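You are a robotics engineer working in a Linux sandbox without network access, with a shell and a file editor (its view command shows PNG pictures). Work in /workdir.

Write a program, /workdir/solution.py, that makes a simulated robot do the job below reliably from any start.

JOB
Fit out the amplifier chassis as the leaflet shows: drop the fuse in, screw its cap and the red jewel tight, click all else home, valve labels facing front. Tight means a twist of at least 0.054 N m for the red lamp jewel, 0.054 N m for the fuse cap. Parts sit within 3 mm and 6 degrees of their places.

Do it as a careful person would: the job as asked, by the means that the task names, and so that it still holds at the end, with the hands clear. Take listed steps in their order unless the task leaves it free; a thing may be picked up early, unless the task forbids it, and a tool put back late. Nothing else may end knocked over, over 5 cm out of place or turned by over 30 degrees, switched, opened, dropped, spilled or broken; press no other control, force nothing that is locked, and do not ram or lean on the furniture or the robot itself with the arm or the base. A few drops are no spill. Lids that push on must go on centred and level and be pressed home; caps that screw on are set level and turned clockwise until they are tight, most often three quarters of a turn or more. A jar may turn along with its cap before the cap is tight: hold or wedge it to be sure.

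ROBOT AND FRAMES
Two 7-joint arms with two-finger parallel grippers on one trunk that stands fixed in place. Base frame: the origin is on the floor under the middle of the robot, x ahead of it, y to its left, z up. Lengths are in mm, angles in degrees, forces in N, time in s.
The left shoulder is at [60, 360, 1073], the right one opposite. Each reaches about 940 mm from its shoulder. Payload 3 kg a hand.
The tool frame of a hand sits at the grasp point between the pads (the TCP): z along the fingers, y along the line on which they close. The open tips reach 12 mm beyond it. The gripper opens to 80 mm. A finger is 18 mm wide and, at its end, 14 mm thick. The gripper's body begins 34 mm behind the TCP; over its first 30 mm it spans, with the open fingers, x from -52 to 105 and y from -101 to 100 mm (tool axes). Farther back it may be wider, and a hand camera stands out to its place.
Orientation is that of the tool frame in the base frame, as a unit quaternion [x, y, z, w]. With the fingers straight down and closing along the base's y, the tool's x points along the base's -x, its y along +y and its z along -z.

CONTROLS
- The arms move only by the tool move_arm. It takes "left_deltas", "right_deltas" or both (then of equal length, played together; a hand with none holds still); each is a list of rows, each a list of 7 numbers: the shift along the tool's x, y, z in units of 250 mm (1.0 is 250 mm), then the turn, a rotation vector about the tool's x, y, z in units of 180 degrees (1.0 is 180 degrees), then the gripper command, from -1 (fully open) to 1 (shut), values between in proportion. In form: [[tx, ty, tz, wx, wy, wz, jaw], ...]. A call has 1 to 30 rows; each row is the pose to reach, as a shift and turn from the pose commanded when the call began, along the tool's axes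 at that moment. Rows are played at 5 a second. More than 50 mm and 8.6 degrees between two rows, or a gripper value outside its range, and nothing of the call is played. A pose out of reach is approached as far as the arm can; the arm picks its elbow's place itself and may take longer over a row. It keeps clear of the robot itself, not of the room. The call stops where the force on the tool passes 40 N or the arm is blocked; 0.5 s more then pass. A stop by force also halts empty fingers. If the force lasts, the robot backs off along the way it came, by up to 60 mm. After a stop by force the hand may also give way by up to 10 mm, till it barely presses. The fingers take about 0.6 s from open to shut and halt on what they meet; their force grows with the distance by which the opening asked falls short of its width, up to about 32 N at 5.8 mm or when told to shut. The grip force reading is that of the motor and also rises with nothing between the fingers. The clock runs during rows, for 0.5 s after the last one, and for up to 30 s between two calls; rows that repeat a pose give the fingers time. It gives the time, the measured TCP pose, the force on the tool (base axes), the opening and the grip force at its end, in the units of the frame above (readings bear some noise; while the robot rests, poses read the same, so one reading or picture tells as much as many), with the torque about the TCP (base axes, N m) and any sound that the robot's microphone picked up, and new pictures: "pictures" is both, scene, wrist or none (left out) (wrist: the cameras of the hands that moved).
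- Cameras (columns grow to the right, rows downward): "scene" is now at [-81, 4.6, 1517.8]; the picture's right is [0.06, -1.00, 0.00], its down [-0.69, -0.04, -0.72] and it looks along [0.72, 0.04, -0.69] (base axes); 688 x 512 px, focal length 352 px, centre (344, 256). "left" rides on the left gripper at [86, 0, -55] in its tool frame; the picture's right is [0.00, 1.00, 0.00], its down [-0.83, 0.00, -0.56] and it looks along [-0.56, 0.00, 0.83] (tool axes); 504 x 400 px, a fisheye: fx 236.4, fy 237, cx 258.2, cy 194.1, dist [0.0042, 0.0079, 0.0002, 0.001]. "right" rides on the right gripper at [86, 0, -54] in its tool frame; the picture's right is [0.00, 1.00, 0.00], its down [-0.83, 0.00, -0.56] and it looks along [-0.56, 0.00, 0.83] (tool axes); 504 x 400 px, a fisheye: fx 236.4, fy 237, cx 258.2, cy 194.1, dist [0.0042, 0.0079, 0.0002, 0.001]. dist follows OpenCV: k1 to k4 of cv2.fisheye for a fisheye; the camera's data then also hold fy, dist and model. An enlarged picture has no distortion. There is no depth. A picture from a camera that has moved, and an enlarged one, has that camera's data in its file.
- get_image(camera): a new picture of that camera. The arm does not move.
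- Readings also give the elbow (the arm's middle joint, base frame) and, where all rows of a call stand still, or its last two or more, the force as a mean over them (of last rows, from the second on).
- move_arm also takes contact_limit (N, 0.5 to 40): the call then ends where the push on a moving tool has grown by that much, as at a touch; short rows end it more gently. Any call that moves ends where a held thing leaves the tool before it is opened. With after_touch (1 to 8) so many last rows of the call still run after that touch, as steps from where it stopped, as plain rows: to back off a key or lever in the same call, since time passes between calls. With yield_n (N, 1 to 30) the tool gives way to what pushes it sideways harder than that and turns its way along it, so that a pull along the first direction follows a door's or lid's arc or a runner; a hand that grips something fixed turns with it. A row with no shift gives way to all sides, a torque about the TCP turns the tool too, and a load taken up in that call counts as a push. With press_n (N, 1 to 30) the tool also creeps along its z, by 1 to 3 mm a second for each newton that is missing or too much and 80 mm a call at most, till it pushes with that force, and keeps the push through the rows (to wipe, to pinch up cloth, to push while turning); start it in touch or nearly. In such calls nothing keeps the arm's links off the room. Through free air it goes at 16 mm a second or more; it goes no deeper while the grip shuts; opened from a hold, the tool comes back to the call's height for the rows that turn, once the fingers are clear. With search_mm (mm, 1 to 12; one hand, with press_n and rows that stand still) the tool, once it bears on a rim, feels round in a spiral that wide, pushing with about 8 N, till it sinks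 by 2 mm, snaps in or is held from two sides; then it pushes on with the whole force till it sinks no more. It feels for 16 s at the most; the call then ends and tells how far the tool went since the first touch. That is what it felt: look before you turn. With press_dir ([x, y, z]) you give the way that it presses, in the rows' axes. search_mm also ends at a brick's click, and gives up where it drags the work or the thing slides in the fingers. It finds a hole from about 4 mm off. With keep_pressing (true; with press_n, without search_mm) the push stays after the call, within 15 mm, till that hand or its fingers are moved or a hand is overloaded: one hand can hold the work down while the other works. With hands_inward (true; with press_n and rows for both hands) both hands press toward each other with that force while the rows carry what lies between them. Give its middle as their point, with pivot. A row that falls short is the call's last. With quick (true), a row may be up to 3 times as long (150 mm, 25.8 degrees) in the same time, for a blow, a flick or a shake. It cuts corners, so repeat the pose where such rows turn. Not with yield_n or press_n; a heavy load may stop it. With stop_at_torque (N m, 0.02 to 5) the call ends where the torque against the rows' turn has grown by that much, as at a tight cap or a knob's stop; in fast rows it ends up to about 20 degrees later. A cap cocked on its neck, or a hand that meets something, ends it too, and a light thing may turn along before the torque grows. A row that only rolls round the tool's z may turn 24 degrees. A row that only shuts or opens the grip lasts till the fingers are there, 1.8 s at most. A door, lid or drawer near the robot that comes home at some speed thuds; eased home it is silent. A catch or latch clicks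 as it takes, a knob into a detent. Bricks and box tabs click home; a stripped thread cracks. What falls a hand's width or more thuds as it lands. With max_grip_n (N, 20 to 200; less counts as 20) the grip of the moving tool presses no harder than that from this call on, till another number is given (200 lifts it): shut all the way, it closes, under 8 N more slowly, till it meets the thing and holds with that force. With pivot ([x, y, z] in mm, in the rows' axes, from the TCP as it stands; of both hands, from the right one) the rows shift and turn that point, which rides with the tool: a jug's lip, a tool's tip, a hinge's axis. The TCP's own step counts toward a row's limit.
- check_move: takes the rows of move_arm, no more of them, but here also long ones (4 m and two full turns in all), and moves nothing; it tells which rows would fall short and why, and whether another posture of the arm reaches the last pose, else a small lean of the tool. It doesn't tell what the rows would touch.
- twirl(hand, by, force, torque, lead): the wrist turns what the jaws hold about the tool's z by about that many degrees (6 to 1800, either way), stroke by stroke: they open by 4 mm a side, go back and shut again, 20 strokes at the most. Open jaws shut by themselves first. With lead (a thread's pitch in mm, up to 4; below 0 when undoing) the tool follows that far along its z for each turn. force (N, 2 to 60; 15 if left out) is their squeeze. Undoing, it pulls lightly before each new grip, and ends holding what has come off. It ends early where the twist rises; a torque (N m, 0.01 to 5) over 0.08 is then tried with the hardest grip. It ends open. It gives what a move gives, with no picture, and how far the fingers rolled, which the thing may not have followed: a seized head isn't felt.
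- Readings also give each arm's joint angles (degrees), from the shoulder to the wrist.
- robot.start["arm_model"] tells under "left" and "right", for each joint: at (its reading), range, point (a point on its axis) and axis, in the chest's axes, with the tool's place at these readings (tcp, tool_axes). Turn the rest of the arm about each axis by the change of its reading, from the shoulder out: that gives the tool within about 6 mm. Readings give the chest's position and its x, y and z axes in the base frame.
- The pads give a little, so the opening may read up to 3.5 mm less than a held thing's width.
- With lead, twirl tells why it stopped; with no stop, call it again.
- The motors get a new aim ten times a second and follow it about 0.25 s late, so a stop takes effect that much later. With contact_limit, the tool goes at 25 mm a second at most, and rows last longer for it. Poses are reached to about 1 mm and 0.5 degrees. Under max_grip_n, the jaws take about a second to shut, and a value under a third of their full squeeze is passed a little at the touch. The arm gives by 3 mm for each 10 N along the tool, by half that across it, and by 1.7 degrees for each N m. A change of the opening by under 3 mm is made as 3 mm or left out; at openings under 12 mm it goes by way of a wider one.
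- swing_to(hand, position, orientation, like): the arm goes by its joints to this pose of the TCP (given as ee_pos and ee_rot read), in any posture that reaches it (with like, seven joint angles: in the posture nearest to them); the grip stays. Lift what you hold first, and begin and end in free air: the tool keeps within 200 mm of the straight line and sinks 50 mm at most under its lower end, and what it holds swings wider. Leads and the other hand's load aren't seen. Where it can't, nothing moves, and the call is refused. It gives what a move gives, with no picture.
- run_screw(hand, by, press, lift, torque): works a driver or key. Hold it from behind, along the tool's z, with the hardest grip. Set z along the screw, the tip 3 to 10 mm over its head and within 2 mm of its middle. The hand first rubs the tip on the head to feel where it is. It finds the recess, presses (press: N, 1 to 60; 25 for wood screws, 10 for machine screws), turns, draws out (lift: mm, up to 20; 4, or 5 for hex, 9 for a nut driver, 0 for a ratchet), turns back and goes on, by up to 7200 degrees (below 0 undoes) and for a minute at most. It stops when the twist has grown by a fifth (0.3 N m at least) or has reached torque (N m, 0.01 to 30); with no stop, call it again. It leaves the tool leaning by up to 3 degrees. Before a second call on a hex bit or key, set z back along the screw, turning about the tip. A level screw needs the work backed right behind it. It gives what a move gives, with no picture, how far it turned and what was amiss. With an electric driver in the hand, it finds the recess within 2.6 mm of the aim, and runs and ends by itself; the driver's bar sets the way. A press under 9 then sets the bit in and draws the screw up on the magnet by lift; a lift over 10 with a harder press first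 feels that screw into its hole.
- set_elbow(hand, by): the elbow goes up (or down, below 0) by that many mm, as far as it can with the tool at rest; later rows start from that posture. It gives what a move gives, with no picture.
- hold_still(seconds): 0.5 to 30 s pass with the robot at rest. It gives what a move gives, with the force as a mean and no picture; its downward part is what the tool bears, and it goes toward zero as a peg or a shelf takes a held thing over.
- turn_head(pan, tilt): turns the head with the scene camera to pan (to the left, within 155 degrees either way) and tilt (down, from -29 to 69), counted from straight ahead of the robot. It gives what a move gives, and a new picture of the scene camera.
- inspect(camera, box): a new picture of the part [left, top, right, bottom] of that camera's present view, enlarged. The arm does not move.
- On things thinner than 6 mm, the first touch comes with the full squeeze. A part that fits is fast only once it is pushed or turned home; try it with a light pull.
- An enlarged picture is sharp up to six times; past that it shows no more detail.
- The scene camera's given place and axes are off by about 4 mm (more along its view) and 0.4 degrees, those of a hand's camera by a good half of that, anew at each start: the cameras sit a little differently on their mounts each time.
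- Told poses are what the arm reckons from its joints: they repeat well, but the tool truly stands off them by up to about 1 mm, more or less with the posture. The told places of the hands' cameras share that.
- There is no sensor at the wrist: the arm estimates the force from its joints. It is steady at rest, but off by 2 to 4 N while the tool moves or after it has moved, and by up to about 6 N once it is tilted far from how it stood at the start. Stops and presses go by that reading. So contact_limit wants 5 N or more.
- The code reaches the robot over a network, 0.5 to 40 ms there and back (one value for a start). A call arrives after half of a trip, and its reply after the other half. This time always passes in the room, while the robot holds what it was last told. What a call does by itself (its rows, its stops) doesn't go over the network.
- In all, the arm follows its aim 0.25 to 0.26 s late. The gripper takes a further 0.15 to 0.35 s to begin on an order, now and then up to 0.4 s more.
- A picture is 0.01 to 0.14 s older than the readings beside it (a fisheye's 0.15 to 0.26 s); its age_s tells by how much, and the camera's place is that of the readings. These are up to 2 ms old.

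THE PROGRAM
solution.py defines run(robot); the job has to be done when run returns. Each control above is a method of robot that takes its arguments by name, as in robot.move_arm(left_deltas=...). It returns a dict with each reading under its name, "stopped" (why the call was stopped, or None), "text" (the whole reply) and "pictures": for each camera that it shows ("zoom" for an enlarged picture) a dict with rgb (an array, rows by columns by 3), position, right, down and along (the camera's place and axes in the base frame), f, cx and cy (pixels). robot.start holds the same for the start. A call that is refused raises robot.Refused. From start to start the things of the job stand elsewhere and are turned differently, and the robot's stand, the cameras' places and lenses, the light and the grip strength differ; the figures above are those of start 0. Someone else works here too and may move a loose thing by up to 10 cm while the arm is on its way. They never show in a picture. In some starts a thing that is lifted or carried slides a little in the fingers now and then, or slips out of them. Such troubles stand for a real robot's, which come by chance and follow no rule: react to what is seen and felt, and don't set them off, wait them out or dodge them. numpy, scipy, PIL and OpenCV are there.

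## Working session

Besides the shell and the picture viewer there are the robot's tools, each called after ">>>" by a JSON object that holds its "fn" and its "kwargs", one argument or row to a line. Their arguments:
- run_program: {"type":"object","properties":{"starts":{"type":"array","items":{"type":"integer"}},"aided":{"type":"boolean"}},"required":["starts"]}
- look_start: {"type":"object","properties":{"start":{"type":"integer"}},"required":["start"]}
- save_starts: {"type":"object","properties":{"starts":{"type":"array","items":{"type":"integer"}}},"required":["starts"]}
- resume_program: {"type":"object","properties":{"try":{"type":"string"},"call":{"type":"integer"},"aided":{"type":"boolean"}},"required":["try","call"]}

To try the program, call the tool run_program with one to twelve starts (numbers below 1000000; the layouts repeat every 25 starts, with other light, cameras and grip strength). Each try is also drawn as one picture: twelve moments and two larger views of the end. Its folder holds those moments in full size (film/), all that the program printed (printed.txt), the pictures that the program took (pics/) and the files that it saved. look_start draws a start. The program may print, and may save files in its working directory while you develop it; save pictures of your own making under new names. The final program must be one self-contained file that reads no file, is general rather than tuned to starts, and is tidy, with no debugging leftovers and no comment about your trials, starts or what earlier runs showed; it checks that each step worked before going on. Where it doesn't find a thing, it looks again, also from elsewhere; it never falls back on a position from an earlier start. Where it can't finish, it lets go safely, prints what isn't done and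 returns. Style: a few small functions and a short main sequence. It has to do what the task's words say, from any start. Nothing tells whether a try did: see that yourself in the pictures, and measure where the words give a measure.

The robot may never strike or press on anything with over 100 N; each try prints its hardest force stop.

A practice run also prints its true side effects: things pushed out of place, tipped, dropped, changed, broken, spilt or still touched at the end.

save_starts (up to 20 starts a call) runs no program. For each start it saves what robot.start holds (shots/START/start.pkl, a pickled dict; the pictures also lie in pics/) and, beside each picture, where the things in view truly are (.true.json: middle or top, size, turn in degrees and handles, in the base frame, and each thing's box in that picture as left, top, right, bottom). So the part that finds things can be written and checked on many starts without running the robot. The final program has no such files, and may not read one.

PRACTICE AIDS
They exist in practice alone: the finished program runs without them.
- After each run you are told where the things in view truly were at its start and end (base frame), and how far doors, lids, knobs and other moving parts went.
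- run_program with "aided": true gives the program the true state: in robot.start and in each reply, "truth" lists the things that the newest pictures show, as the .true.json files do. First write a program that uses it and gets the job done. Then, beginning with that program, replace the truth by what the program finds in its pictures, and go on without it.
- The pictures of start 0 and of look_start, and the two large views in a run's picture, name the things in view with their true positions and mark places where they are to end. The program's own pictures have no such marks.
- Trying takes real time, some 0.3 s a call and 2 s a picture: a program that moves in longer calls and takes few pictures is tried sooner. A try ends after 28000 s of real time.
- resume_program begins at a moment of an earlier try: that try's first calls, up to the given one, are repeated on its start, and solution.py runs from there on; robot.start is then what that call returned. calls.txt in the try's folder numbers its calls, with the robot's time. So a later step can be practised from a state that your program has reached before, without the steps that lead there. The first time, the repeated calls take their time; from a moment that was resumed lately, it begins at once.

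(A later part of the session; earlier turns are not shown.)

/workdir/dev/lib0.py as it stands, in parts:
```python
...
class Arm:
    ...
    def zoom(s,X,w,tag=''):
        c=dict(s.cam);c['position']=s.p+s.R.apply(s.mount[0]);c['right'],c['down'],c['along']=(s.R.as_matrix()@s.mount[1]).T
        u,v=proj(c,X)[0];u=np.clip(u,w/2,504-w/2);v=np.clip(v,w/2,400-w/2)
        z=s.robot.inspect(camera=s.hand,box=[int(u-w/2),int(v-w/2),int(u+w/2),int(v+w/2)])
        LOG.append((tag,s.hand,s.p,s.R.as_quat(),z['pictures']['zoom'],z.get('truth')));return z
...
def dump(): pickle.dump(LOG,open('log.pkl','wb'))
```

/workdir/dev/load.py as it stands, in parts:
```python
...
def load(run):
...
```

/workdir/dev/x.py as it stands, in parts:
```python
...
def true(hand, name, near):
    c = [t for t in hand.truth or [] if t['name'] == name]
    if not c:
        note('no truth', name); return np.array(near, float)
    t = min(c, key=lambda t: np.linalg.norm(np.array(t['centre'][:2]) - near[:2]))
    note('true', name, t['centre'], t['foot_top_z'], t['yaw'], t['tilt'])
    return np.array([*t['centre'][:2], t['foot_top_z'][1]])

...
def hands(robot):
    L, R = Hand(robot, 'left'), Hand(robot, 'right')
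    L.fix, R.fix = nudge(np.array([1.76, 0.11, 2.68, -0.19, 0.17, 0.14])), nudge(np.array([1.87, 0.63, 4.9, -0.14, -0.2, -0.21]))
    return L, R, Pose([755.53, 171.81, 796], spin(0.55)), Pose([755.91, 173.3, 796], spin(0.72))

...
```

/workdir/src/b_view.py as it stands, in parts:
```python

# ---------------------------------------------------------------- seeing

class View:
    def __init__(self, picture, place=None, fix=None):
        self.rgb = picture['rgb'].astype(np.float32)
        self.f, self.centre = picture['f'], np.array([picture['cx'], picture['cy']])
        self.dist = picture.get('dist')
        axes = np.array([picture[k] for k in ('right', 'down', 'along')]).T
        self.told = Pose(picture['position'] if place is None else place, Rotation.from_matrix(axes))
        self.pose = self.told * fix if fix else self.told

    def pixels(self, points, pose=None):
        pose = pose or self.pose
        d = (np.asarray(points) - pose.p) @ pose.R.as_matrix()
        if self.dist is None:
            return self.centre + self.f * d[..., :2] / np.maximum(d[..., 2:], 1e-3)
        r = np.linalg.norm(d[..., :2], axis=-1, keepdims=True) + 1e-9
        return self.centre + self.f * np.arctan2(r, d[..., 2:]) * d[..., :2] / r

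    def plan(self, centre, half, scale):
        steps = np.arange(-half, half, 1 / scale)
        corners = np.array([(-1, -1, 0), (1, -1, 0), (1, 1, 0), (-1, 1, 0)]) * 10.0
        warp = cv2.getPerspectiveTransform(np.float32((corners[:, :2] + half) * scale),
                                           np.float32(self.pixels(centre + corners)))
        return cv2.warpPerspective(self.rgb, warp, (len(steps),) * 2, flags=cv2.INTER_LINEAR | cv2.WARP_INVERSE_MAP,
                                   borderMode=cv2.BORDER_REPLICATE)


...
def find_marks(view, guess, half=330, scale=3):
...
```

```bash
cd /workdir; df -h . | tail -1; du -sh runs; mkdir -p src; cat > src/a_core.py <<'EOF'
"""Fits out the valve amplifier chassis. Lengths are in mm, angles in degrees, forces in N."""
from dataclasses import dataclass

import cv2
import numpy as np
from scipy.optimize import least_squares
from scipy.spatial.transform import Rotation

UP = np.array([0.0, 0.0, 1.0])
BENCH = 740.0
FELT = BENCH + 6
RACK = BENCH + 8
PLATE = BENCH + 55.5
SHOULDER = {'left': np.array([60.0, 360, 1073]), 'right': np.array([60.0, -360, 1073])}


@dataclass(frozen=True)
class Kind:
    """A sort of part. Heights of its foot are counted from the chassis plate."""
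    name: str
    radius: float
    height: float
    depth: float  # of the grasp point under the top
    width: float  # between the pads
    entry: float  # foot height at which it meets its seat
    home: float  # foot height when fitted
    fit: str
    valve: bool = False


FUSE = Kind('cartridge fuse', 3, 32, 2, 5.5, 22, -0.5, 'drop')
CAP = Kind('fuse cap', 10.5, 24, 1, 20, 31.5, 11.5, 'screw')
JEWEL = Kind('red lamp jewel', 11.5, 23.5, 3, 22, 20, 2.5, 'screw')
KNOB = Kind('amplifier knob', 13.5, 17, -1, 26, 13, 1.5, 'click')
SMALL = Kind('small valve', 10.5, 56.5, 14, 20, 15, 0.5, 'click', True)
CAN = Kind('screening can', 14.5, 60, 8, 29, 57, 1.5, 'click')
CAPACITOR = Kind('blue smoothing capacitor', 17.5, 63.5, 10, 35, 14, 0, 'click')
RECTIFIER = Kind('rectifier valve', 22, 121, 14, 36, 14.5, 0.5, 'click', True)
BLACK = Kind('black based valve', 16.5, 108.5, 18, 30, 14.5, 0.5, 'click', True)

# The leaflet's steps with their seats, from the middle of the plate: x to the back, y to the left.
HOLDER, TONE = (-68, -168), (-72, 68)
STEPS = [(FUSE, HOLDER), (CAP, HOLDER), (JEWEL, (-75, -85)), (KNOB, TONE), (KNOB, (-72, 135)),
         *[(kind, (-12, y)) for kind in (SMALL, CAN) for y in (38, 103, 168)],
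         (CAPACITOR, (-12, -40)), (CAPACITOR, (-16, -110)),
         (RECTIFIER, (62, -66)), (BLACK, (62, 10)), (BLACK, (62, 82))]
STAGE = (-26, -170)

# Solids on the chassis as (x, y, half length, half width, rounding, top): plate, transformers, switch, seats.
SOLIDS = [(0, 0, 105, 210, 0, 0), (69, 167, 25, 35, 0, 61), (63, -160, 31, 42, 0, 72), (-72, -5, 0, 0, 7, 24),
          *[(*seat, 0, 0, kind.radius + 3, kind.entry) for kind, seat in STEPS if kind not in (CAP, CAN)]]

# Marks printed on the plate: a red triangle before each valve socket, a ring of dots round each knob.
TRIANGLES = np.array([(-32.65, 165.45), (-32.65, 101.45), (-32.65, 37.4), (35.4, 80.75), (35.4, 9.8), (35.4, -65.1)])
DOTS = np.array([(-69.9 + 18.15 * np.cos(a), y + 18.15 * np.sin(a))
                 for y in (133, 67) for a in np.radians(np.linspace(-131.25, 131.25, 11))])
MARKS = np.c_[np.r_[TRIANGLES, DOTS], np.zeros(28)]


class Trouble(Exception):
    """A step did not go as it should."""


# ---------------------------------------------------------------- geometry

def spin(degrees):
    return Rotation.from_euler('z', degrees, degrees=True)


def heading(v):
    return np.degrees(np.arctan2(v[1], v[0]))


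def attitude(twist, lean=0, toward=None):
    """Fingers down, turned about the vertical by twist, their tips leaning toward a heading."""
    toward = twist if toward is None else toward
    return Rotation.from_euler('ZYZ', [toward, 180 - lean, toward - twist], degrees=True)


class Pose:
    def __init__(self, p=(0, 0, 0), R=Rotation.identity()):
        self.p, self.R = np.array(p, float), R

    def at(self, *points):
        return self.p + np.asarray(points if len(points) == 3 else points[0]) @ self.R.as_matrix().T

    def __mul__(self, other):
        return Pose(self.at(other.p), self.R * other.R)

    def __add__(self, shift):
        return Pose(self.p + shift, self.R)

    def inv(self):
        return Pose(-self.R.inv().apply(self.p), self.R.inv())

    def share(self, part):
        return Pose(self.p * part, Rotation.from_rotvec(self.R.as_rotvec() * part))

    def raised(self, z):
        return self + max(z - self.p[2], 0) * UP

    @property
    def axis(self):
        return self.R.apply(UP)

    @property
    def yaw(self):
        return heading(self.R.apply([1, 0, 0]))


def nudge(x):
    return Pose(x[:3], Rotation.from_rotvec(x[3:6], degrees=True))


@dataclass(eq=False)
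class Part:
    """One part. Its pose sits at the middle of its foot, with a valve's label toward -x."""
    kind: Kind
    pose: Pose

    @property
    def top(self):
        return self.pose.at(0, 0, self.kind.height)

    @property
    def middle(self):
        return self.pose.at(0, 0, self.kind.height / 2)

    @property
    def solid(self):
        run = self.top - self.pose.p
        top = max(self.top[2], self.pose.p[2]) + self.kind.radius * np.hypot(*self.pose.axis[:2])
        return (*self.middle[:2], np.hypot(*run[:2]) / 2, 0, self.kind.radius, top, heading(run))


def grid(*spans):
    """Points that fill a box, given as (low, high, count) for each axis."""
    return np.stack(np.meshgrid(*[np.linspace(*span) for span in spans]), -1).reshape(-1, len(spans))


def gripper_points(opening):
    """Points on the fingers, the body, the camera and the wrist, in the tool's frame."""
    finger = np.r_[grid((-9, 9, 4), (0, 14, 3), (12, -10, 2)), grid((-10, 10, 4), (20, 26, 2), (-30, -30, 1))]
    finger = finger + [0, opening / 2, 0]
    return np.r_[finger, finger * [1, -1, 1], grid((-24, 24, 5), (-101, 101, 21), (-34, -34, 1)),
                 grid((-32, 32, 2), (-101, 101, 21), (-48, -48, 1)), grid((-52, -36, 3), (-18, 18, 4), (-35, -35, 1)),
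                 grid((68, 105, 4), (-18, 18, 4), (-37, -65, 2)), grid((-55, 55, 8), (-55, 55, 8), (-95, -95, 1))]


def clearance(points, solids):
    """The least gap between the points and solids of (x, y, half length, half width, rounding, top, yaw)."""
    x, y, length, width, rounding, top, yaw = np.transpose(solids)
    local = ((points[:, :2] @ [1, 1j])[:, None] - x - 1j * y) * np.exp(-1j * np.radians(yaw))
    beside = np.hypot(np.maximum(abs(local.real) - length, 0), np.maximum(abs(local.imag) - width, 0)) - rounding
    return np.maximum(np.where(beside > 0, beside, -np.inf), points[:, 2:] - top).min()
EOF
python3 - <<'EOF'
s=open('/workdir/dev/core.py').read()
v=s[s.index('class View'):]
open('/workdir/src/b_view.py','w').write('\n\n# ---------------------------------------------------------------- seeing\n\n'+v)
EOF
cat > src/d_hand.py <<'EOF'


# ---------------------------------------------------------------- one arm

class Hand:
    def __init__(self, robot, side):
        self.robot, self.side = robot, side
        self.lens = View(robot.get_image(camera=side)['pictures'][side])
        self.reply = robot.hold_still(seconds=0.5)
        self.mount = self.pose.inv() * self.lens.told
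        self.fix = Pose()
        self.opening = 80.0
        self.load = None  # the held part, posed in the tool's frame

    def read(self, name):
        return np.array(self.reply[f'{self.side}_{name}'], float)

    @property
    def pose(self):
        return Pose(self.read('ee_pos'), Rotation.from_quat(self.read('ee_rot')))

    def play(self, steps, **options):
        """Plays one call, and tells whether it stopped early at a touch that was asked for."""
        rows = [[*(s.p / 250), *(s.R.as_rotvec() / np.pi), 1 - self.opening / 40] for s in steps]
        self.reply = self.robot.move_arm(**{f'{self.side}_deltas': np.array(rows).tolist()}, **options)
        stopped = self.reply['stopped']
        if stopped and (not options or 'left the tool' in stopped or 'passed its limit' in stopped):
            raise Trouble(stopped)
        return bool(stopped)

    def move(self, goal, pace=40, rest=0, **options):
        """Goes straight to a pose, by at most pace in a row."""
        for _ in range(8):
            way = self.pose.inv() * goal
            length = np.linalg.norm(way.p)
            count = int(max(length / pace, np.degrees(way.R.magnitude()) / 8)) + 1
            shares = [k / count for k in range(1, min(count, 26) + 1) if length * k / count < 245]
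            last = len(shares) == count
            touched = self.play([way.share(s) for s in shares + [1] * (rest * last)], **options)
            if touched or last:
                return touched
        raise Trouble(f'the {self.side} hand does not get to its goal')

    def settle(self, goal, pace=40):
        for _ in range(3):
            self.move(goal, pace, rest=2)
            miss = self.pose.inv() * goal
            if np.linalg.norm(miss.p) < 0.5 and miss.R.magnitude() < 0.006:
                return
        if np.linalg.norm(miss.p) > 3:
            raise Trouble(f'the {self.side} hand falls short of its goal')

    def press(self, force, **options):
        """Pushes straight down, and tells whether something snapped in."""
        self.play([Pose()] * 6, press_n=force, press_dir=list(self.pose.R.inv().apply(-UP)), **options)
        return 'snap' in self.reply['text']

    def grip(self, opening):
        self.opening = float(np.clip(opening, 0, 80))
        self.play([Pose()] * 3)
        return self.read('opening')

    def outline(self):
        if not self.load:
            return gripper_points(self.opening)
        r = self.load.kind.radius
        hull = self.load.pose.at(grid((-r, r, 3), (-r, r, 3), (0, self.load.kind.height, 3)))
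        return np.r_[gripper_points(self.load.kind.width), hull]

    def travel(self, goal, solids):
        """Goes to a pose by way of the lowest line that clears the solids."""
        outline = self.outline()
        for height in np.arange(BENCH, BENCH + 400, 12):
            start, end = self.pose.raised(height), goal.raised(height)
            way = start.inv() * end
            shares = np.linspace(0, 1, int(np.linalg.norm(way.p) / 15 + way.R.magnitude() * 8) + 2)
            if all(clearance((start * way.share(s)).at(outline), solids) > 14 for s in shares):
                break
        if start.p[2] > self.pose.p[2] + 1:
            self.move(start)
        if end.p[2] > goal.p[2] + 1:
            self.move(end)
        self.settle(goal)

    def look(self, point, width):
        """An enlarged picture of what lies round a point."""
        camera = self.pose * self.mount
        half = np.clip(self.lens.f * width / 2 / np.linalg.norm(point - camera.p), 42, 150)
        u, v = np.clip(self.lens.pixels(point, camera), half, np.array(self.lens.rgb.shape[1::-1]) - half)
        reply = self.robot.inspect(camera=self.side, box=[int(c) for c in (u - half, v - half, u + half, v + half)])
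        return View(reply['pictures']['zoom'], camera.p, self.fix)

    def bearing(self, point):
        return heading(point - SHOULDER[self.side])

    def reaches(self, pose):
        """Whether the wrist is within the arm's length there."""
        arm = pose.p - 207 * pose.axis - SHOULDER[self.side]
        return np.hypot(arm @ pose.axis, np.linalg.norm(np.cross(arm, pose.axis)) - 88) < 706

    def reaching(self, point, twist):
        """The most upright pose with its grasp point there."""
        poses = [Pose(point, attitude(twist, lean, self.bearing(point))) for lean in range(50)]
        return next((pose for pose in poses if self.reaches(pose) and self.reaches(pose + 35 * UP)), poses[-1])
EOF
cat > src/f_job.py <<'EOF'


# ---------------------------------------------------------------- the bench and what is known of it

LEANS = (0, 8, 16, 24, 32, 40)
TWISTS = range(-80, 81, 16)


class Bench:
    def __init__(self, robot):
        self.robot = robot
        self.hands = self.left, self.right = Hand(robot, 'left'), Hand(robot, 'right')
        self.chassis = None
        self.loose, self.fitted, self.rims = [], [], []

    def seat(self, kind, place, height=None):
        return self.chassis * Pose([*place, kind.home if height is None else height])

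    def solids(self, but=None):
        solids = [(0, 0, 9999, 9999, 0, BENCH, 0), *self.rims]
        if self.chassis:
            solids += [(*self.chassis.at(x, y, 0)[:2], *size, PLATE + top, self.chassis.yaw)
                       for x, y, *size, top in SOLIDS]
        parts = self.loose + [Part(kind, self.seat(kind, place)) for kind, place in self.fitted]
        return np.array(solids + [part.solid for part in parts if part is not but])

    def park(self, hand):
        rest = Pose([450, 600 if hand is self.left else -400, 1080], attitude(0))
        if np.linalg.norm(hand.pose.p - rest.p) > 20:
            hand.travel(rest, self.solids())

    def go(self, hand, pose, but=None):
        self.park(self.right if hand is self.left else self.left)
        hand.travel(pose, self.solids(but))


def grasp_pose(kind, pose, lean, twist):
    """The tool's pose on an upright part."""
    rise = kind.height - kind.depth + (lean / 12 if kind.height < 30 else 0)
    return pose * Pose(rise * UP, attitude(twist, lean))


def grasp_costs(hand, kind, pose, solids):
    """How awkward each lean and twist is for a part in this pose."""
    outline = gripper_points(kind.width + 14)
    costs = np.full((len(LEANS), len(TWISTS)), np.inf)
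    for i, j in np.ndindex(costs.shape):
        tool = grasp_pose(kind, pose, LEANS[i], TWISTS[j])
        turn = abs(TWISTS[j] + pose.yaw - hand.bearing(tool.p))
        if turn < 105 and hand.reaches(tool) and hand.reaches(tool + 70 * UP):
            gap = clearance(tool.at(outline), solids)
            if gap > 2:
                costs[i, j] = LEANS[i] + abs(TWISTS[j]) / 10 + 3 * max(9 - gap, 0)
    return costs


def plan(bench, part, goal):
    """The easiest way to carry a part to a pose with one hand: (cost, hand, lean, first twist, last twist)."""
    plans = []
    for hand in bench.hands:
        first, last = (grasp_costs(hand, part.kind, pose, bench.solids(part)) for pose in (part.pose, goal))
        costs = first[:, :, None] + last[:, None, :]
        if part.kind.valve:
            costs += np.where(np.eye(len(TWISTS)), 0, np.inf)
        i, j, k = np.unravel_index(costs.argmin(), costs.shape)
        plans.append((costs[i, j, k], hand, LEANS[i], TWISTS[j], TWISTS[k]))
    return min(plans, key=lambda plan: plan[0])


# ---------------------------------------------------------------- moving the chassis

def sight_chassis(bench, hand):
    """Takes the chassis' pose from its printed marks."""
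    for twist in (-60, 0, -90):
        bench.go(hand, hand.reaching(bench.chassis.at(-120, 60, 130), twist))
        found = find_marks(hand.look(bench.chassis.at(-40, 70, 0), 220), bench.chassis)
        if found:
            bench.chassis = found[0]
            return
    raise Trouble('the marks on the chassis are not to be seen')


def draw_closer(bench, x):
    """Walks the chassis within reach, pulling at the tone shaft and the fuse holder by turns."""
    hand, y = bench.left, bench.chassis.p[1]
    for _ in range(16):
        way, yaw = bench.chassis.p[0] - x, bench.chassis.yaw
        note('chassis', bench.chassis.p, yaw)
        if way < 6 and abs(yaw) < 2.5:
            return
        if yaw > 2:
            post = bench.chassis.at(*HOLDER, 16)
            grasp, stroke = hand.reaching(post, hand.bearing(post)), (yaw + np.clip(way / 25, 0, 1.5)) * 10
        else:
            grasp, stroke = hand.reaching(bench.chassis.at(*TONE, 16), -90), min(way, (4.5 - yaw) * 9)
            grasp += 30 * np.hypot(*grasp.axis[:2]) * UP
        hand.opening = 40
        bench.go(hand, grasp + 35 * UP)
        hand.settle(grasp, 10)
        hand.grip(0)
        try:
            hand.move(hand.pose + [-stroke - 3, np.clip(y - bench.chassis.p[1], -6, 6), 0], 6, rest=2)
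            note('pulled', stroke, hand.read('wrist_force'))
            hand.move(hand.pose + hand.read('wrist_force') * 0.2)
        except Trouble:
            pass
        hand.grip(40)
        hand.move(hand.pose + 40 * UP)
        sight_chassis(bench, hand)
    raise Trouble('the chassis does not come within reach')


def push_back(bench, home):
    """Slides the chassis back with both fingertips on its front."""
    hand = bench.left
    start, end = (pose * Pose([x, 0, -14], attitude(0, 30)) for pose, x in ((bench.chassis, -135), (home, -114)))
    hand.opening = 80
    bench.go(hand, start + 40 * UP)
    hand.move(start, 15)
    hand.move(end, 6, rest=2)
    note('pushed', hand.read('wrist_force'), hand.pose.p - end.p)
    hand.move(hand.pose + [-30, 0, 0], 15)
    bench.chassis = home


def calibrate(bench, hand):
    """Finds how the camera sits on the hand from the marks, seen at three turns of the wrist."""
    above = bench.chassis.at(-40, 70, 170)
    while not hand.reaches(Pose(above + [15, 0, 0], attitude(0))):
        above += spin(hand.bearing(above)).apply([-10, 0, 0])
    sights = []
    for twist in (-70, 0, 70):
        bench.go(hand, Pose(above, attitude(hand.bearing(above) + twist)))
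        view = hand.look(bench.chassis.at(-25, 60, 0), 250)
        found = find_marks(view, bench.chassis)
        if found:
            sights.append((view, *found[1:]))
    if not sights:
        raise Trouble(f'the {hand.side} camera does not find the marks on the chassis')

    def placed(x):
        return bench.chassis * Pose([x[6], x[7], 0], spin(x[8]))

    def misfit(x):
        errors = [(view.pixels(placed(x).at(marks), view.told * nudge(x)) - pixels).ravel() / view.f * 1500
                  for view, marks, pixels in sights]
        return np.concatenate(errors + [x[:3] / 2, x[3:6] / 0.25])

    fit = least_squares(misfit, np.zeros(9), loss='soft_l1')
    hand.fix, bench.chassis = nudge(fit.x), placed(fit.x)
    note('calibrated', hand.side, len(sights), fit.x, 'res', np.median(abs(fit.fun)), bench.chassis.p, bench.chassis.yaw)


# ---------------------------------------------------------------- handling the parts

def pick(bench, part, hand, lean, twist):
    kind = part.kind
    hand.opening = kind.width + 14
    bench.go(hand, grasp_pose(kind, part.pose, lean, twist) + (kind.depth + 50) * UP)
    locate(bench, hand, part)
    grasp = grasp_pose(kind, part.pose, lean, twist)
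    hand.settle(grasp + (kind.depth + 20) * UP)
    hand.settle(grasp, 8)
    width = hand.grip(0)
    note('grip', kind.name, hand.side, lean, twist, width, hand.read('wrist_force'))
    if abs(width - kind.width) > 3:
        raise Trouble(f'the fingers missed the {kind.name}')
    hand.load = Part(kind, hand.pose.inv() * part.pose)
    bench.loose.remove(part)
    hand.move(hand.pose + 25 * UP, 8)


def let_go(hand):
    kind, hand.load = hand.load.kind, None
    hand.grip(kind.width + 14)
    hand.move(hand.pose + (kind.depth + 45) * UP, 20, rest=2)


def set_down(bench, hand, goal):
    kind = hand.load.kind
    tool = goal * hand.load.pose.inv()
    bench.go(hand, tool + 25 * UP)
    inspect_load(hand)
    hand.move(tool + 6 * UP, 10)
    hand.move(tool + -3 * UP, 2, contact_limit=6)
    part = Part(kind, goal)
    bench.loose.append(part)
    let_go(hand)
    return part


def insert(bench, hand, place, turn):
    kind = hand.load.kind
    seat = bench.seat(kind, place) * Pose(R=spin(turn))
    bench.go(hand, seat * hand.load.pose.inv() + (kind.entry - kind.home + 35) * UP)
    inspect_load(hand)
    seat = locate_seat(bench, hand, kind, place) * Pose(R=spin(turn))
    tool = seat * hand.load.pose.inv()
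    hand.settle(tool + (kind.entry - kind.home + 4) * UP, 15)
    stop = {'drop': 8, 'screw': 2, 'click': 0}[kind.fit]
    hand.move(tool + stop * UP, 3, contact_limit=6)
    note('touch', kind.name, hand.pose.p - tool.p)
    if kind.fit == 'click':
        if not hand.press(28, search_mm=4):
            note('NO SNAP')
    elif hand.pose.p[2] > tool.p[2] + stop + 3:
        hand.press(5, search_mm=3)
    note('in', kind.name, hand.pose.p - tool.p, hand.read('wrist_force'), hand.read('opening'))
    let_go(hand)
    bench.fitted.append((kind, place))
    check(bench, hand, kind, place)
    if kind.fit == 'screw':
        screw(bench, hand, kind, place)


def screw(bench, hand, kind, place):
    grasp = grasp_pose(kind, bench.seat(kind, place, kind.home + 3), 0, 0)
    if not hand.reaches(grasp + 30 * UP):
        hand = bench.left
    hand.opening = kind.width + 14
    bench.go(hand, grasp + 30 * UP)
    hand.settle(grasp, 8)
    for _ in range(3):
        hand.reply = bench.robot.twirl(hand=hand.side, by=1300, force=15, torque=0.1, lead=1)
        note('twirl', hand.pose.p - grasp.p)
        if 'torque asked for' in hand.reply['text']:
            break
    hand.move(hand.pose + 45 * UP, 20, rest=2)
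    check(bench, hand, kind, place)


def fit(bench, kind, place):
    seat = bench.seat(kind, place)
    parts = [part for part in bench.loose if part.kind is kind]
    if not parts:
        raise Trouble(f'no {kind.name} is to be seen')
    part = min(parts, key=lambda part: np.linalg.norm(part.top - seat.p))
    cost, hand, lean, first, last = plan(bench, part, seat)
    note('plan', kind.name, cost, hand.side, lean, first, last)
    if cost > 45 and not kind.valve and kind is not FUSE:
        stage = bench.seat(kind, STAGE, 0)
        cost, hand, lean, first, last = plan(bench, part, stage)
        note('plan stage', cost, hand.side, lean, first, last)
        if cost == np.inf:
            raise Trouble(f'the {kind.name} is out of reach')
        pick(bench, part, hand, lean, first)
        part = set_down(bench, hand, stage * Pose(R=spin(last - first)))
        part.pose = stage
        cost, hand, lean, first, last = plan(bench, part, seat)
        note('plan', cost, hand.side, lean, first, last)
    if cost == np.inf:
        raise Trouble(f'the {kind.name} is out of reach')
    pick(bench, part, hand, lean, first)
    insert(bench, hand, place, last - first)


def run(robot):
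    bench = Bench(robot)
    for hand in bench.hands:
        bench.park(hand)
    survey(bench)
    sight_chassis(bench, bench.left)
    home = bench.chassis
    draw_closer(bench, max(735, home.p[0] - 190))
    for hand in (bench.left, bench.right):
        calibrate(bench, hand)
    for kind, place in STEPS:
        for attempt in range(2):
            try:
                fit(bench, kind, place)
                break
            except Trouble as trouble:
                note('TROUBLE', kind.name, trouble)
                recover(bench)
    push_back(bench, home)
    bench.park(bench.left)
    survey(bench, False)
EOF
cat > dev/aid.py <<'EOF'


KINDS = {k.name: k for k, _ in STEPS}
def from_truth(t):
    kind = KINDS[t['name']]
    if t['tilt'] > 20:
        note('LYING', t)
        return None
    return Part(kind, Pose([*t['centre'][:2], t['foot_top_z'][0]], spin(t['yaw'] + 90 if kind.valve else 0)))

def scene_zoom(bench, point, half):
    u, v = bench.scene.pixels(point)
    z = bench.robot.inspect(camera='scene', box=[int(u - half), int(v - half * .744), int(u + half), int(v + half * .744)])
    view = View(z['pictures']['zoom']); keep(view, 'scene', None, None)
    return view

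def survey(bench, first=True):
    bench.scene = View(bench.robot.turn_head(pan=10, tilt=38)['pictures']['scene'])
    seen = list(TRUTH[0])
    guess = bench.chassis or Pose([860, 200, PLATE], spin(0))
    found = find_marks(scene_zoom(bench, guess.p, 85), guess)
    if bench.chassis is None: bench.chassis = found[0]
    c = bench.chassis.p
    for dy in (-360, 350):
        scene_zoom(bench, np.array([750, c[1] + dy, 770]), 70); seen += TRUTH[0]
    if not first and bench.chassis is None: return
    bench.loose = []
    for t in seen:
        if t['name'] == 'chassis parts tray' and not bench.rims:
            T = Pose(t['centre'], spin(t['yaw'] + 90))
            bench.rims = [(*T.at(x, y, 0)[:2], a, b, 3, 758, T.yaw) for x, y, a, b in ((114, 0, 0, 97), (-114, 0, 0, 97), (0, 97, 114, 0), (0, -97, 114, 0))]
        if t['name'] in KINDS:
            p = from_truth(t)
            if p and all(np.linalg.norm(p.pose.p - q.pose.p) > 5 for q in bench.loose) and all(k is not p.kind or np.linalg.norm((bench.seat(k, s).p - p.pose.p)[:2]) > 8 for k, s in bench.fitted):
                bench.loose.append(p)
    note('survey', [(p.kind.name[:5], p.pose.p) for p in bench.loose])

def nearest(kind, point):
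    c = [t for t in TRUTH[0] if t['name'] == kind.name]
    return min(c, key=lambda t: np.linalg.norm(np.array(t['centre']) - point)) if c else None

def locate(bench, hand, part):
    keep(hand.look(part.middle, 70 + part.kind.height * .6), 'pick', hand, part)
    t = nearest(part.kind, part.middle)
    if t is None or np.linalg.norm(t['centre'] - part.middle) > 12 or t['tilt'] > 20:
        raise Trouble(f'MOVED {part.kind.name} {part.middle} {t}')
    if np.linalg.norm(t['centre'] - part.middle) > 2.5: note('SHIFTED', t['centre'] - part.middle)
    part.pose = from_truth(t).pose

def inspect_load(hand):
    part = Part(hand.load.kind, hand.pose * hand.load.pose)
    keep(hand.look(part.middle, 60 + part.kind.height * .7), 'held', hand, part)
    t = nearest(part.kind, part.middle)
    if t: note('held', 'SLID' * bool(np.linalg.norm(t['centre'] - part.middle) > 2.8 or t['tilt'] > 2), t['centre'] - part.middle, t['tilt'], (t['yaw'] + 90 - part.pose.yaw) * part.kind.valve)

def locate_seat(bench, hand, kind, place):
    seat = bench.seat(kind, place)
    keep(hand.look(seat.p + kind.entry / 2 * UP, 90), 'seat', hand, Part(kind, seat))
    return seat

def check(bench, hand, kind, place):
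    part = Part(kind, bench.seat(kind, place))
    keep(hand.look(part.middle, 70 + part.kind.height * .6), 'done', hand, part)
    t = nearest(kind, part.middle)
    if t: note('done', kind.name, t['centre'] - part.middle, t['tilt'], (t['yaw'] + 90 - part.pose.yaw) * kind.valve)

def recover(bench):
    for hand in bench.hands:
        hand.reply = bench.robot.hold_still(seconds=1)
        if hand.pose.p[0] > 500:
            keep(hand.look(hand.pose.at(0, 0, 60), 400), 'lost', hand, None)
            note('near', [(t['name'], t['centre'], t['tilt']) for t in TRUTH[0] if t['name'] in KINDS and (t['tilt'] > 5 or np.linalg.norm(t['centre'] - hand.pose.p) < 130)])
            hand.load = None
            hand.grip(50)
            hand.move(hand.pose + 60 * UP)
            bench.park(hand)
    survey(bench, False)
EOF
cat > dev/tail.py <<'EOF'


import pickle as _pk, time as _time
_LOG = []; _KEPT = []; TRUTH = [[]]
_out = open('notes.txt', 'w')
def _fmt(a):
    if isinstance(a, np.ndarray): return '[' + ' '.join(f'{v:.1f}'.rstrip('0').rstrip('.') for v in a.ravel()) + ']'
    if isinstance(a, (float, np.floating)): return f'{a:.2f}'
    if isinstance(a, Pose): return _fmt(a.p) + _fmt(a.R.as_euler('ZYZ', degrees=True))
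    if isinstance(a, (tuple, list)): return '(' + ' '.join(map(_fmt, a)) + ')'
    return str(a)
_calls = [0]
def note(*a):
    _out.write(f'#{_calls[0]} ' + ' '.join(map(_fmt, a)) + '\n'); _out.flush()
def _m(p): return (p.p, p.R.as_quat())
def keep(view, role, hand=None, part=None, **more):
    name = f'k{_calls[0]:04d}_{role}.png'
    cv2.imwrite(name, view.rgb[..., ::-1].astype(np.uint8))
    _KEPT.append(dict(file=name, n=_calls[0], role=role, f=view.f, centre=view.centre, cam=_m(view.pose), side=hand and hand.side, tool=hand and _m(hand.pose),
                      opening=hand and hand.read('opening'), kind=part and part.kind.name, guess=part and _m(part.pose), truth=TRUTH[0], **more))
    _pk.dump(_KEPT, open('kept.pkl', 'wb'))
class _Spy:
    def __init__(s, robot): s._r = robot; s.start = robot.start; s.Refused = robot.Refused
    def __getattr__(s, name):
        f = getattr(s._r, name)
        def call(**kw):
            r = f(**kw); _calls[0] += 1
            extra = [l for l in r['text'].split('\n') if not l.startswith(('left_', 'right_', 'chest', 'head', 'time_s', 'left joints', 'right joints', 'stops so far', 'taken')) and 'times; it has' not in l and 'changed by as much' not in l]
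            if extra and name != 'check_move': note('   >', name, ' | '.join(extra).replace('; the commanded pose is now the measured one', '')[:300])
            if r.get('pictures'): TRUTH[0] = list(r.get('truth') or [])
            _LOG.append((_calls[0], name, {k: v for k, v in kw.items() if 'deltas' not in k}, {k: v for k, v in r.items() if k not in ('pictures', 'text', 'truth')}))
            return r
        return call
_run = run
def run(robot):
    import warnings; warnings.simplefilter('ignore')
    t = _time.time()
    try: _run(_Spy(robot))
    finally: note('real time', _time.time() - t, 'cpu', _time.process_time()); _pk.dump(_LOG, open('log.pkl', 'wb'))
EOF
cat src/a_core.py src/b_view.py src/d_hand.py src/f_job.py dev/aid.py dev/tail.py > solution.py; python3 -m py_compile solution.py && echo ok
cat > dev/t5.py <<'EOF'
import os,pickle,json,glob,time,types
os.chdir('/tmp');exec(open('/workdir/solution.py').read())
import warnings;warnings.simplefilter('ignore')
for s in (2,5,9,16,17,18,13):
    T=[]
    for f in glob.glob(f'/workdir/shots/{s}/pics/*.true.json'):
        j=json.load(open(f));T+=j if isinstance(j,list) else j['things']
    b=Bench.__new__(Bench);b.hands=[]
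    for side in('left','right'):
        h=Hand.__new__(Hand);h.side=side;b.hands.append(h)
    b.loose=[];b.fitted=[];b.rims=[]
    for t in T:
        if t['name']=='chassis parts tray':
            P=Pose(t['centre'],spin(t['yaw']+90));b.rims=[(*P.at(x,y,0)[:2],a,c,3,758,P.yaw) for x,y,a,c in((114,0,0,97),(-114,0,0,97),(0,97,114,0),(0,-97,114,0))]
        if t['name'] in KINDS:
            p=from_truth(t)
            if p and all(np.linalg.norm(p.pose.p-q.pose.p)>5 for q in b.loose):b.loose.append(p)
    if not any(p.kind is FUSE for p in b.loose): b.loose.append(Part(FUSE,Pose([*P.at(-75,-64,0)[:2],746])))
    b.chassis=Pose([740,P.p[1]+342,PLATE]);o=[];t0=time.time()
    for kind,place in STEPS:
        seat=b.seat(kind,place);part=min([p for p in b.loose if p.kind is kind],key=lambda p:np.linalg.norm(p.top-seat.p))
        c,h,l,f,la=plan(b,part,seat);r=f'{kind.name[:5]}:{c:.0f}{h.side[0]}{l}/{f}/{la}'
        if c>45 and not kind.valve:
            c,h,l,f,la=plan(b,part,b.seat(kind,STAGE,0));r+=f'>{c:.0f}{h.side[0]}{l}/{f}/{la}'
            part.pose=b.seat(kind,STAGE,0);c,h,l,f,la=plan(b,part,seat);r+=f'>{c:.0f}{h.side[0]}{l}/{f}/{la}'
        o.append(r);b.loose.remove(part);b.fitted.append((kind,place))
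    print(s,round(time.time()-t0),' '.join(o))
EOF
python3 dev/t5.py
```

```text
/dev/vda        252G  1.7G   80G   3% /
232M	runs
ok
2 2 cartr:23r0/0/0 fuse :30r8/0/0 red l:16r0/0/0 ampli:infl0/-80/-80>infl0/-80/-80>26l0/0/0 ampli:60l16/0/0>55l16/0/0>26l0/0/0 small:0l0/0/0 small:0l0/0/0 small:0l0/0/0 scree:32l16/0/0 scree:66l32/-16/0>0r0/0/0>0l0/0/0 scree:infl0/-80/-80>0r0/0/0>0l0/0/0 blue :35r16/32/0 blue :0r0/0/0 recti:22l8/-32/-32 black:10l0/-48/-48 black:0l0/0/0
5 2 cartr:23r0/0/0 fuse :30r8/0/0 red l:16r0/0/0 ampli:infl0/-80/-80>infl0/-80/-80>26l0/0/0 ampli:100l32/0/0>55r16/0/0>26l0/0/0 small:0l0/0/0 small:0l0/0/0 small:0l0/0/0 scree:54r24/32/32>5r0/48/0>0l0/0/0 scree:infl0/-80/-80>0r0/0/0>0l0/0/0 scree:infl0/-80/-80>0r0/0/0>0l0/0/0 blue :22r8/48/16 blue :16r8/0/0 recti:22l8/-32/-32 black:10l0/-48/-48 black:0l0/0/0
9 1 cartr:14r0/0/0 fuse :30r8/0/0 red l:16l0/0/0 ampli:17l0/16/0 ampli:60l16/0/0>55l16/0/0>26l0/0/0 small:0l0/0/0 small:0l0/0/0 small:0l0/0/0 scree:18l8/-16/0 scree:50l24/-16/0>0r0/0/0>0l0/0/0 scree:infl0/-80/-80>0r0/0/0>0l0/0/0 blue :21r8/32/16 blue :0r0/0/0 recti:22l8/-32/-32 black:10l0/-48/-48 black:0l0/0/0
16 2 cartr:23r0/48/0 fuse :30r8/0/0 red l:16r0/0/0 ampli:infl0/-80/-80>infl0/-80/-80>26l0/0/0 ampli:infl0/-80/-80>55r16/0/0>26l0/0/0 small:0l0/0/0 small:0l0/0/0 small:0l0/0/0 scree:71r32/32/16>6r0/64/0>0l0/0/0 scree:infl0/-80/-80>0r0/0/0>0l0/0/0 scree:infl0/-80/-80>0r0/0/0>0l0/0/0 blue :35r16/16/0 blue :32r16/0/0 recti:6l0/-32/-32 black:10l0/-48/-48 black:0l0/0/0
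17 2 cartr:23r0/0/0 fuse :30r8/0/0 red l:16r0/0/0 ampli:infl0/-80/-80>infl0/-80/-80>26l0/0/0 ampli:infl0/-80/-80>55r16/0/0>26l0/0/0 small:0l0/0/0 small:0l0/0/0 small:0l0/0/0 scree:76r32/64/32>22r8/64/0>0l0/0/0 scree:infl0/-80/-80>0r0/0/0>0l0/0/0 scree:infl0/-80/-80>0r0/0/0>0l0/0/0 blue :50r24/16/0>50r24/16/0>0l0/0/0 blue :48r24/0/0>48r24/0/0>0l0/0/0 recti:6l0/-32/-32 black:10l0/-48/-48 black:16l8/0/0
18 1 cartr:23l0/48/0 fuse :30l8/0/0 red l:16l0/0/0 ampli:infl0/-80/-80>infl0/-80/-80>26l0/0/0 ampli:60l16/0/0>55l16/0/0>26l0/0/0 small:0l0/0/0 small:0l0/0/0 small:0l0/0/0 scree:0l0/0/0 scree:0l0/0/0 scree:32l16/0/0 blue :41l16/-64/0 blue :35r16/0/32 recti:6l0/-32/-32 black:10l0/-48/-48 black:16l8/0/0
13 1 cartr:23r0/0/0 fuse :30l8/0/0 red l:16l0/0/0 ampli:infl0/-80/-80>infl0/-80/-80>26l0/0/0 ampli:60l16/0/0>55l16/0/0>26l0/0/0 small:0l0/0/0 small:0l0/0/0 small:6l0/-32/-32 scree:3l0/-32/0 scree:19l8/-32/0 scree:53l24/-32/16>0r0/0/0>0l0/0/0 blue :34r16/16/0 blue :0r0/0/0 recti:6l0/-32/-32 black:10l0/-48/-48 black:0l0/0/0
```

```bash
cd /workdir; ls runs/019_start16/pics | head -12 | tr '\n' ' '; ls runs/014_start16/pics | tr '\n' ' '; cat > dev/t6.py <<'EOF'
import sys;sys.path.insert(0,'dev')
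from core import *
import pickle,glob
def load2(run):
    L=pickle.load(open(f'{run}/log.pkl','rb'));out=[];last=None
    for n,name,kw,rec in L:
        if 'left_ee_pos' in rec:last=rec
        if 'zoom' in rec['pictures']:out.append((n,kw['camera'],dict(rec['pictures']['zoom']),last,rec.get('truth')))
    fs=sorted(glob.glob(f'{run}/pics/*zoom.png'),key=lambda f:int(f.split('/')[-1].split('_')[0]))[-len(out):]
    FIX=dict(left=[1.76,.11,2.68,-.19,.17,.14],right=[1.87,.63,4.9,-.14,-.2,-.21]);M=dict(left=[85.71,-1.81,-55.63],right=[86.1,1.1,-55.8])
    res=[]
    for f,(n,side,p,st,tr) in zip(fs,out):
        p['rgb']=cv2.imread(f)[...,::-1]
        tool=Pose(st[side+'_ee_pos'],Rotation.from_quat(st[side+'_ee_rot']))
        res.append((n,View(p,tool.at(*M[side]),nudge(np.array(FIX[side]))),tr,f))
    return res
if __name__=='__main__':
    T=Pose([792,-173,0],spin(-2));ims=[]
    for run,k in (('runs/014_start16',0),('runs/015_start16',1),('runs/019_start16',0)):
        n,v,tr,f=load2(run)[k];im=np.ascontiguousarray(cv2.resize(v.rgb[...,::-1].astype(np.uint8),None,fx=1.3,fy=1.3))
        for z,c in ((740,(0,0,255)),(752,(0,255,0)),(758,(255,0,0))):
            s=np.linspace(-1,1,80);o=np.ones(80)
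            for P in (np.c_[117.5*s,100*o],np.c_[117.5*s,-100*o],np.c_[117.5*o,100*s],np.c_[-117.5*o,100*s]):
                for u in v.pixels(T.at(np.c_[P,o*z]))*1.3:
                    if abs(u).max()<2000:cv2.circle(im,(int(u[0]),int(u[1])),1,c,-1)
        ims.append(im)
    cv2.imwrite('dev/a.png',np.hstack(ims))
EOF
python3 dev/t6.py
```

```text
518_left.json 518_left.png 520_right.json 520_right.png 528_zoom.json 528_zoom.png 538_zoom.json 538_zoom.png 543_zoom.json 543_zoom.png 559_zoom.json 559_zoom.png 237_left.json 237_left.png 239_right.json 239_right.png 247_zoom.json 247_zoom.png 258_zoom.json 258_zoom.png 263_zoom.json 263_zoom.png 268_zoom.json 268_zoom.png 274_zoom.json 274_zoom.png 285_zoom.json 285_zoom.png 290_zoom.json 290_zoom.png 294_zoom.json 294_zoom.png 
```

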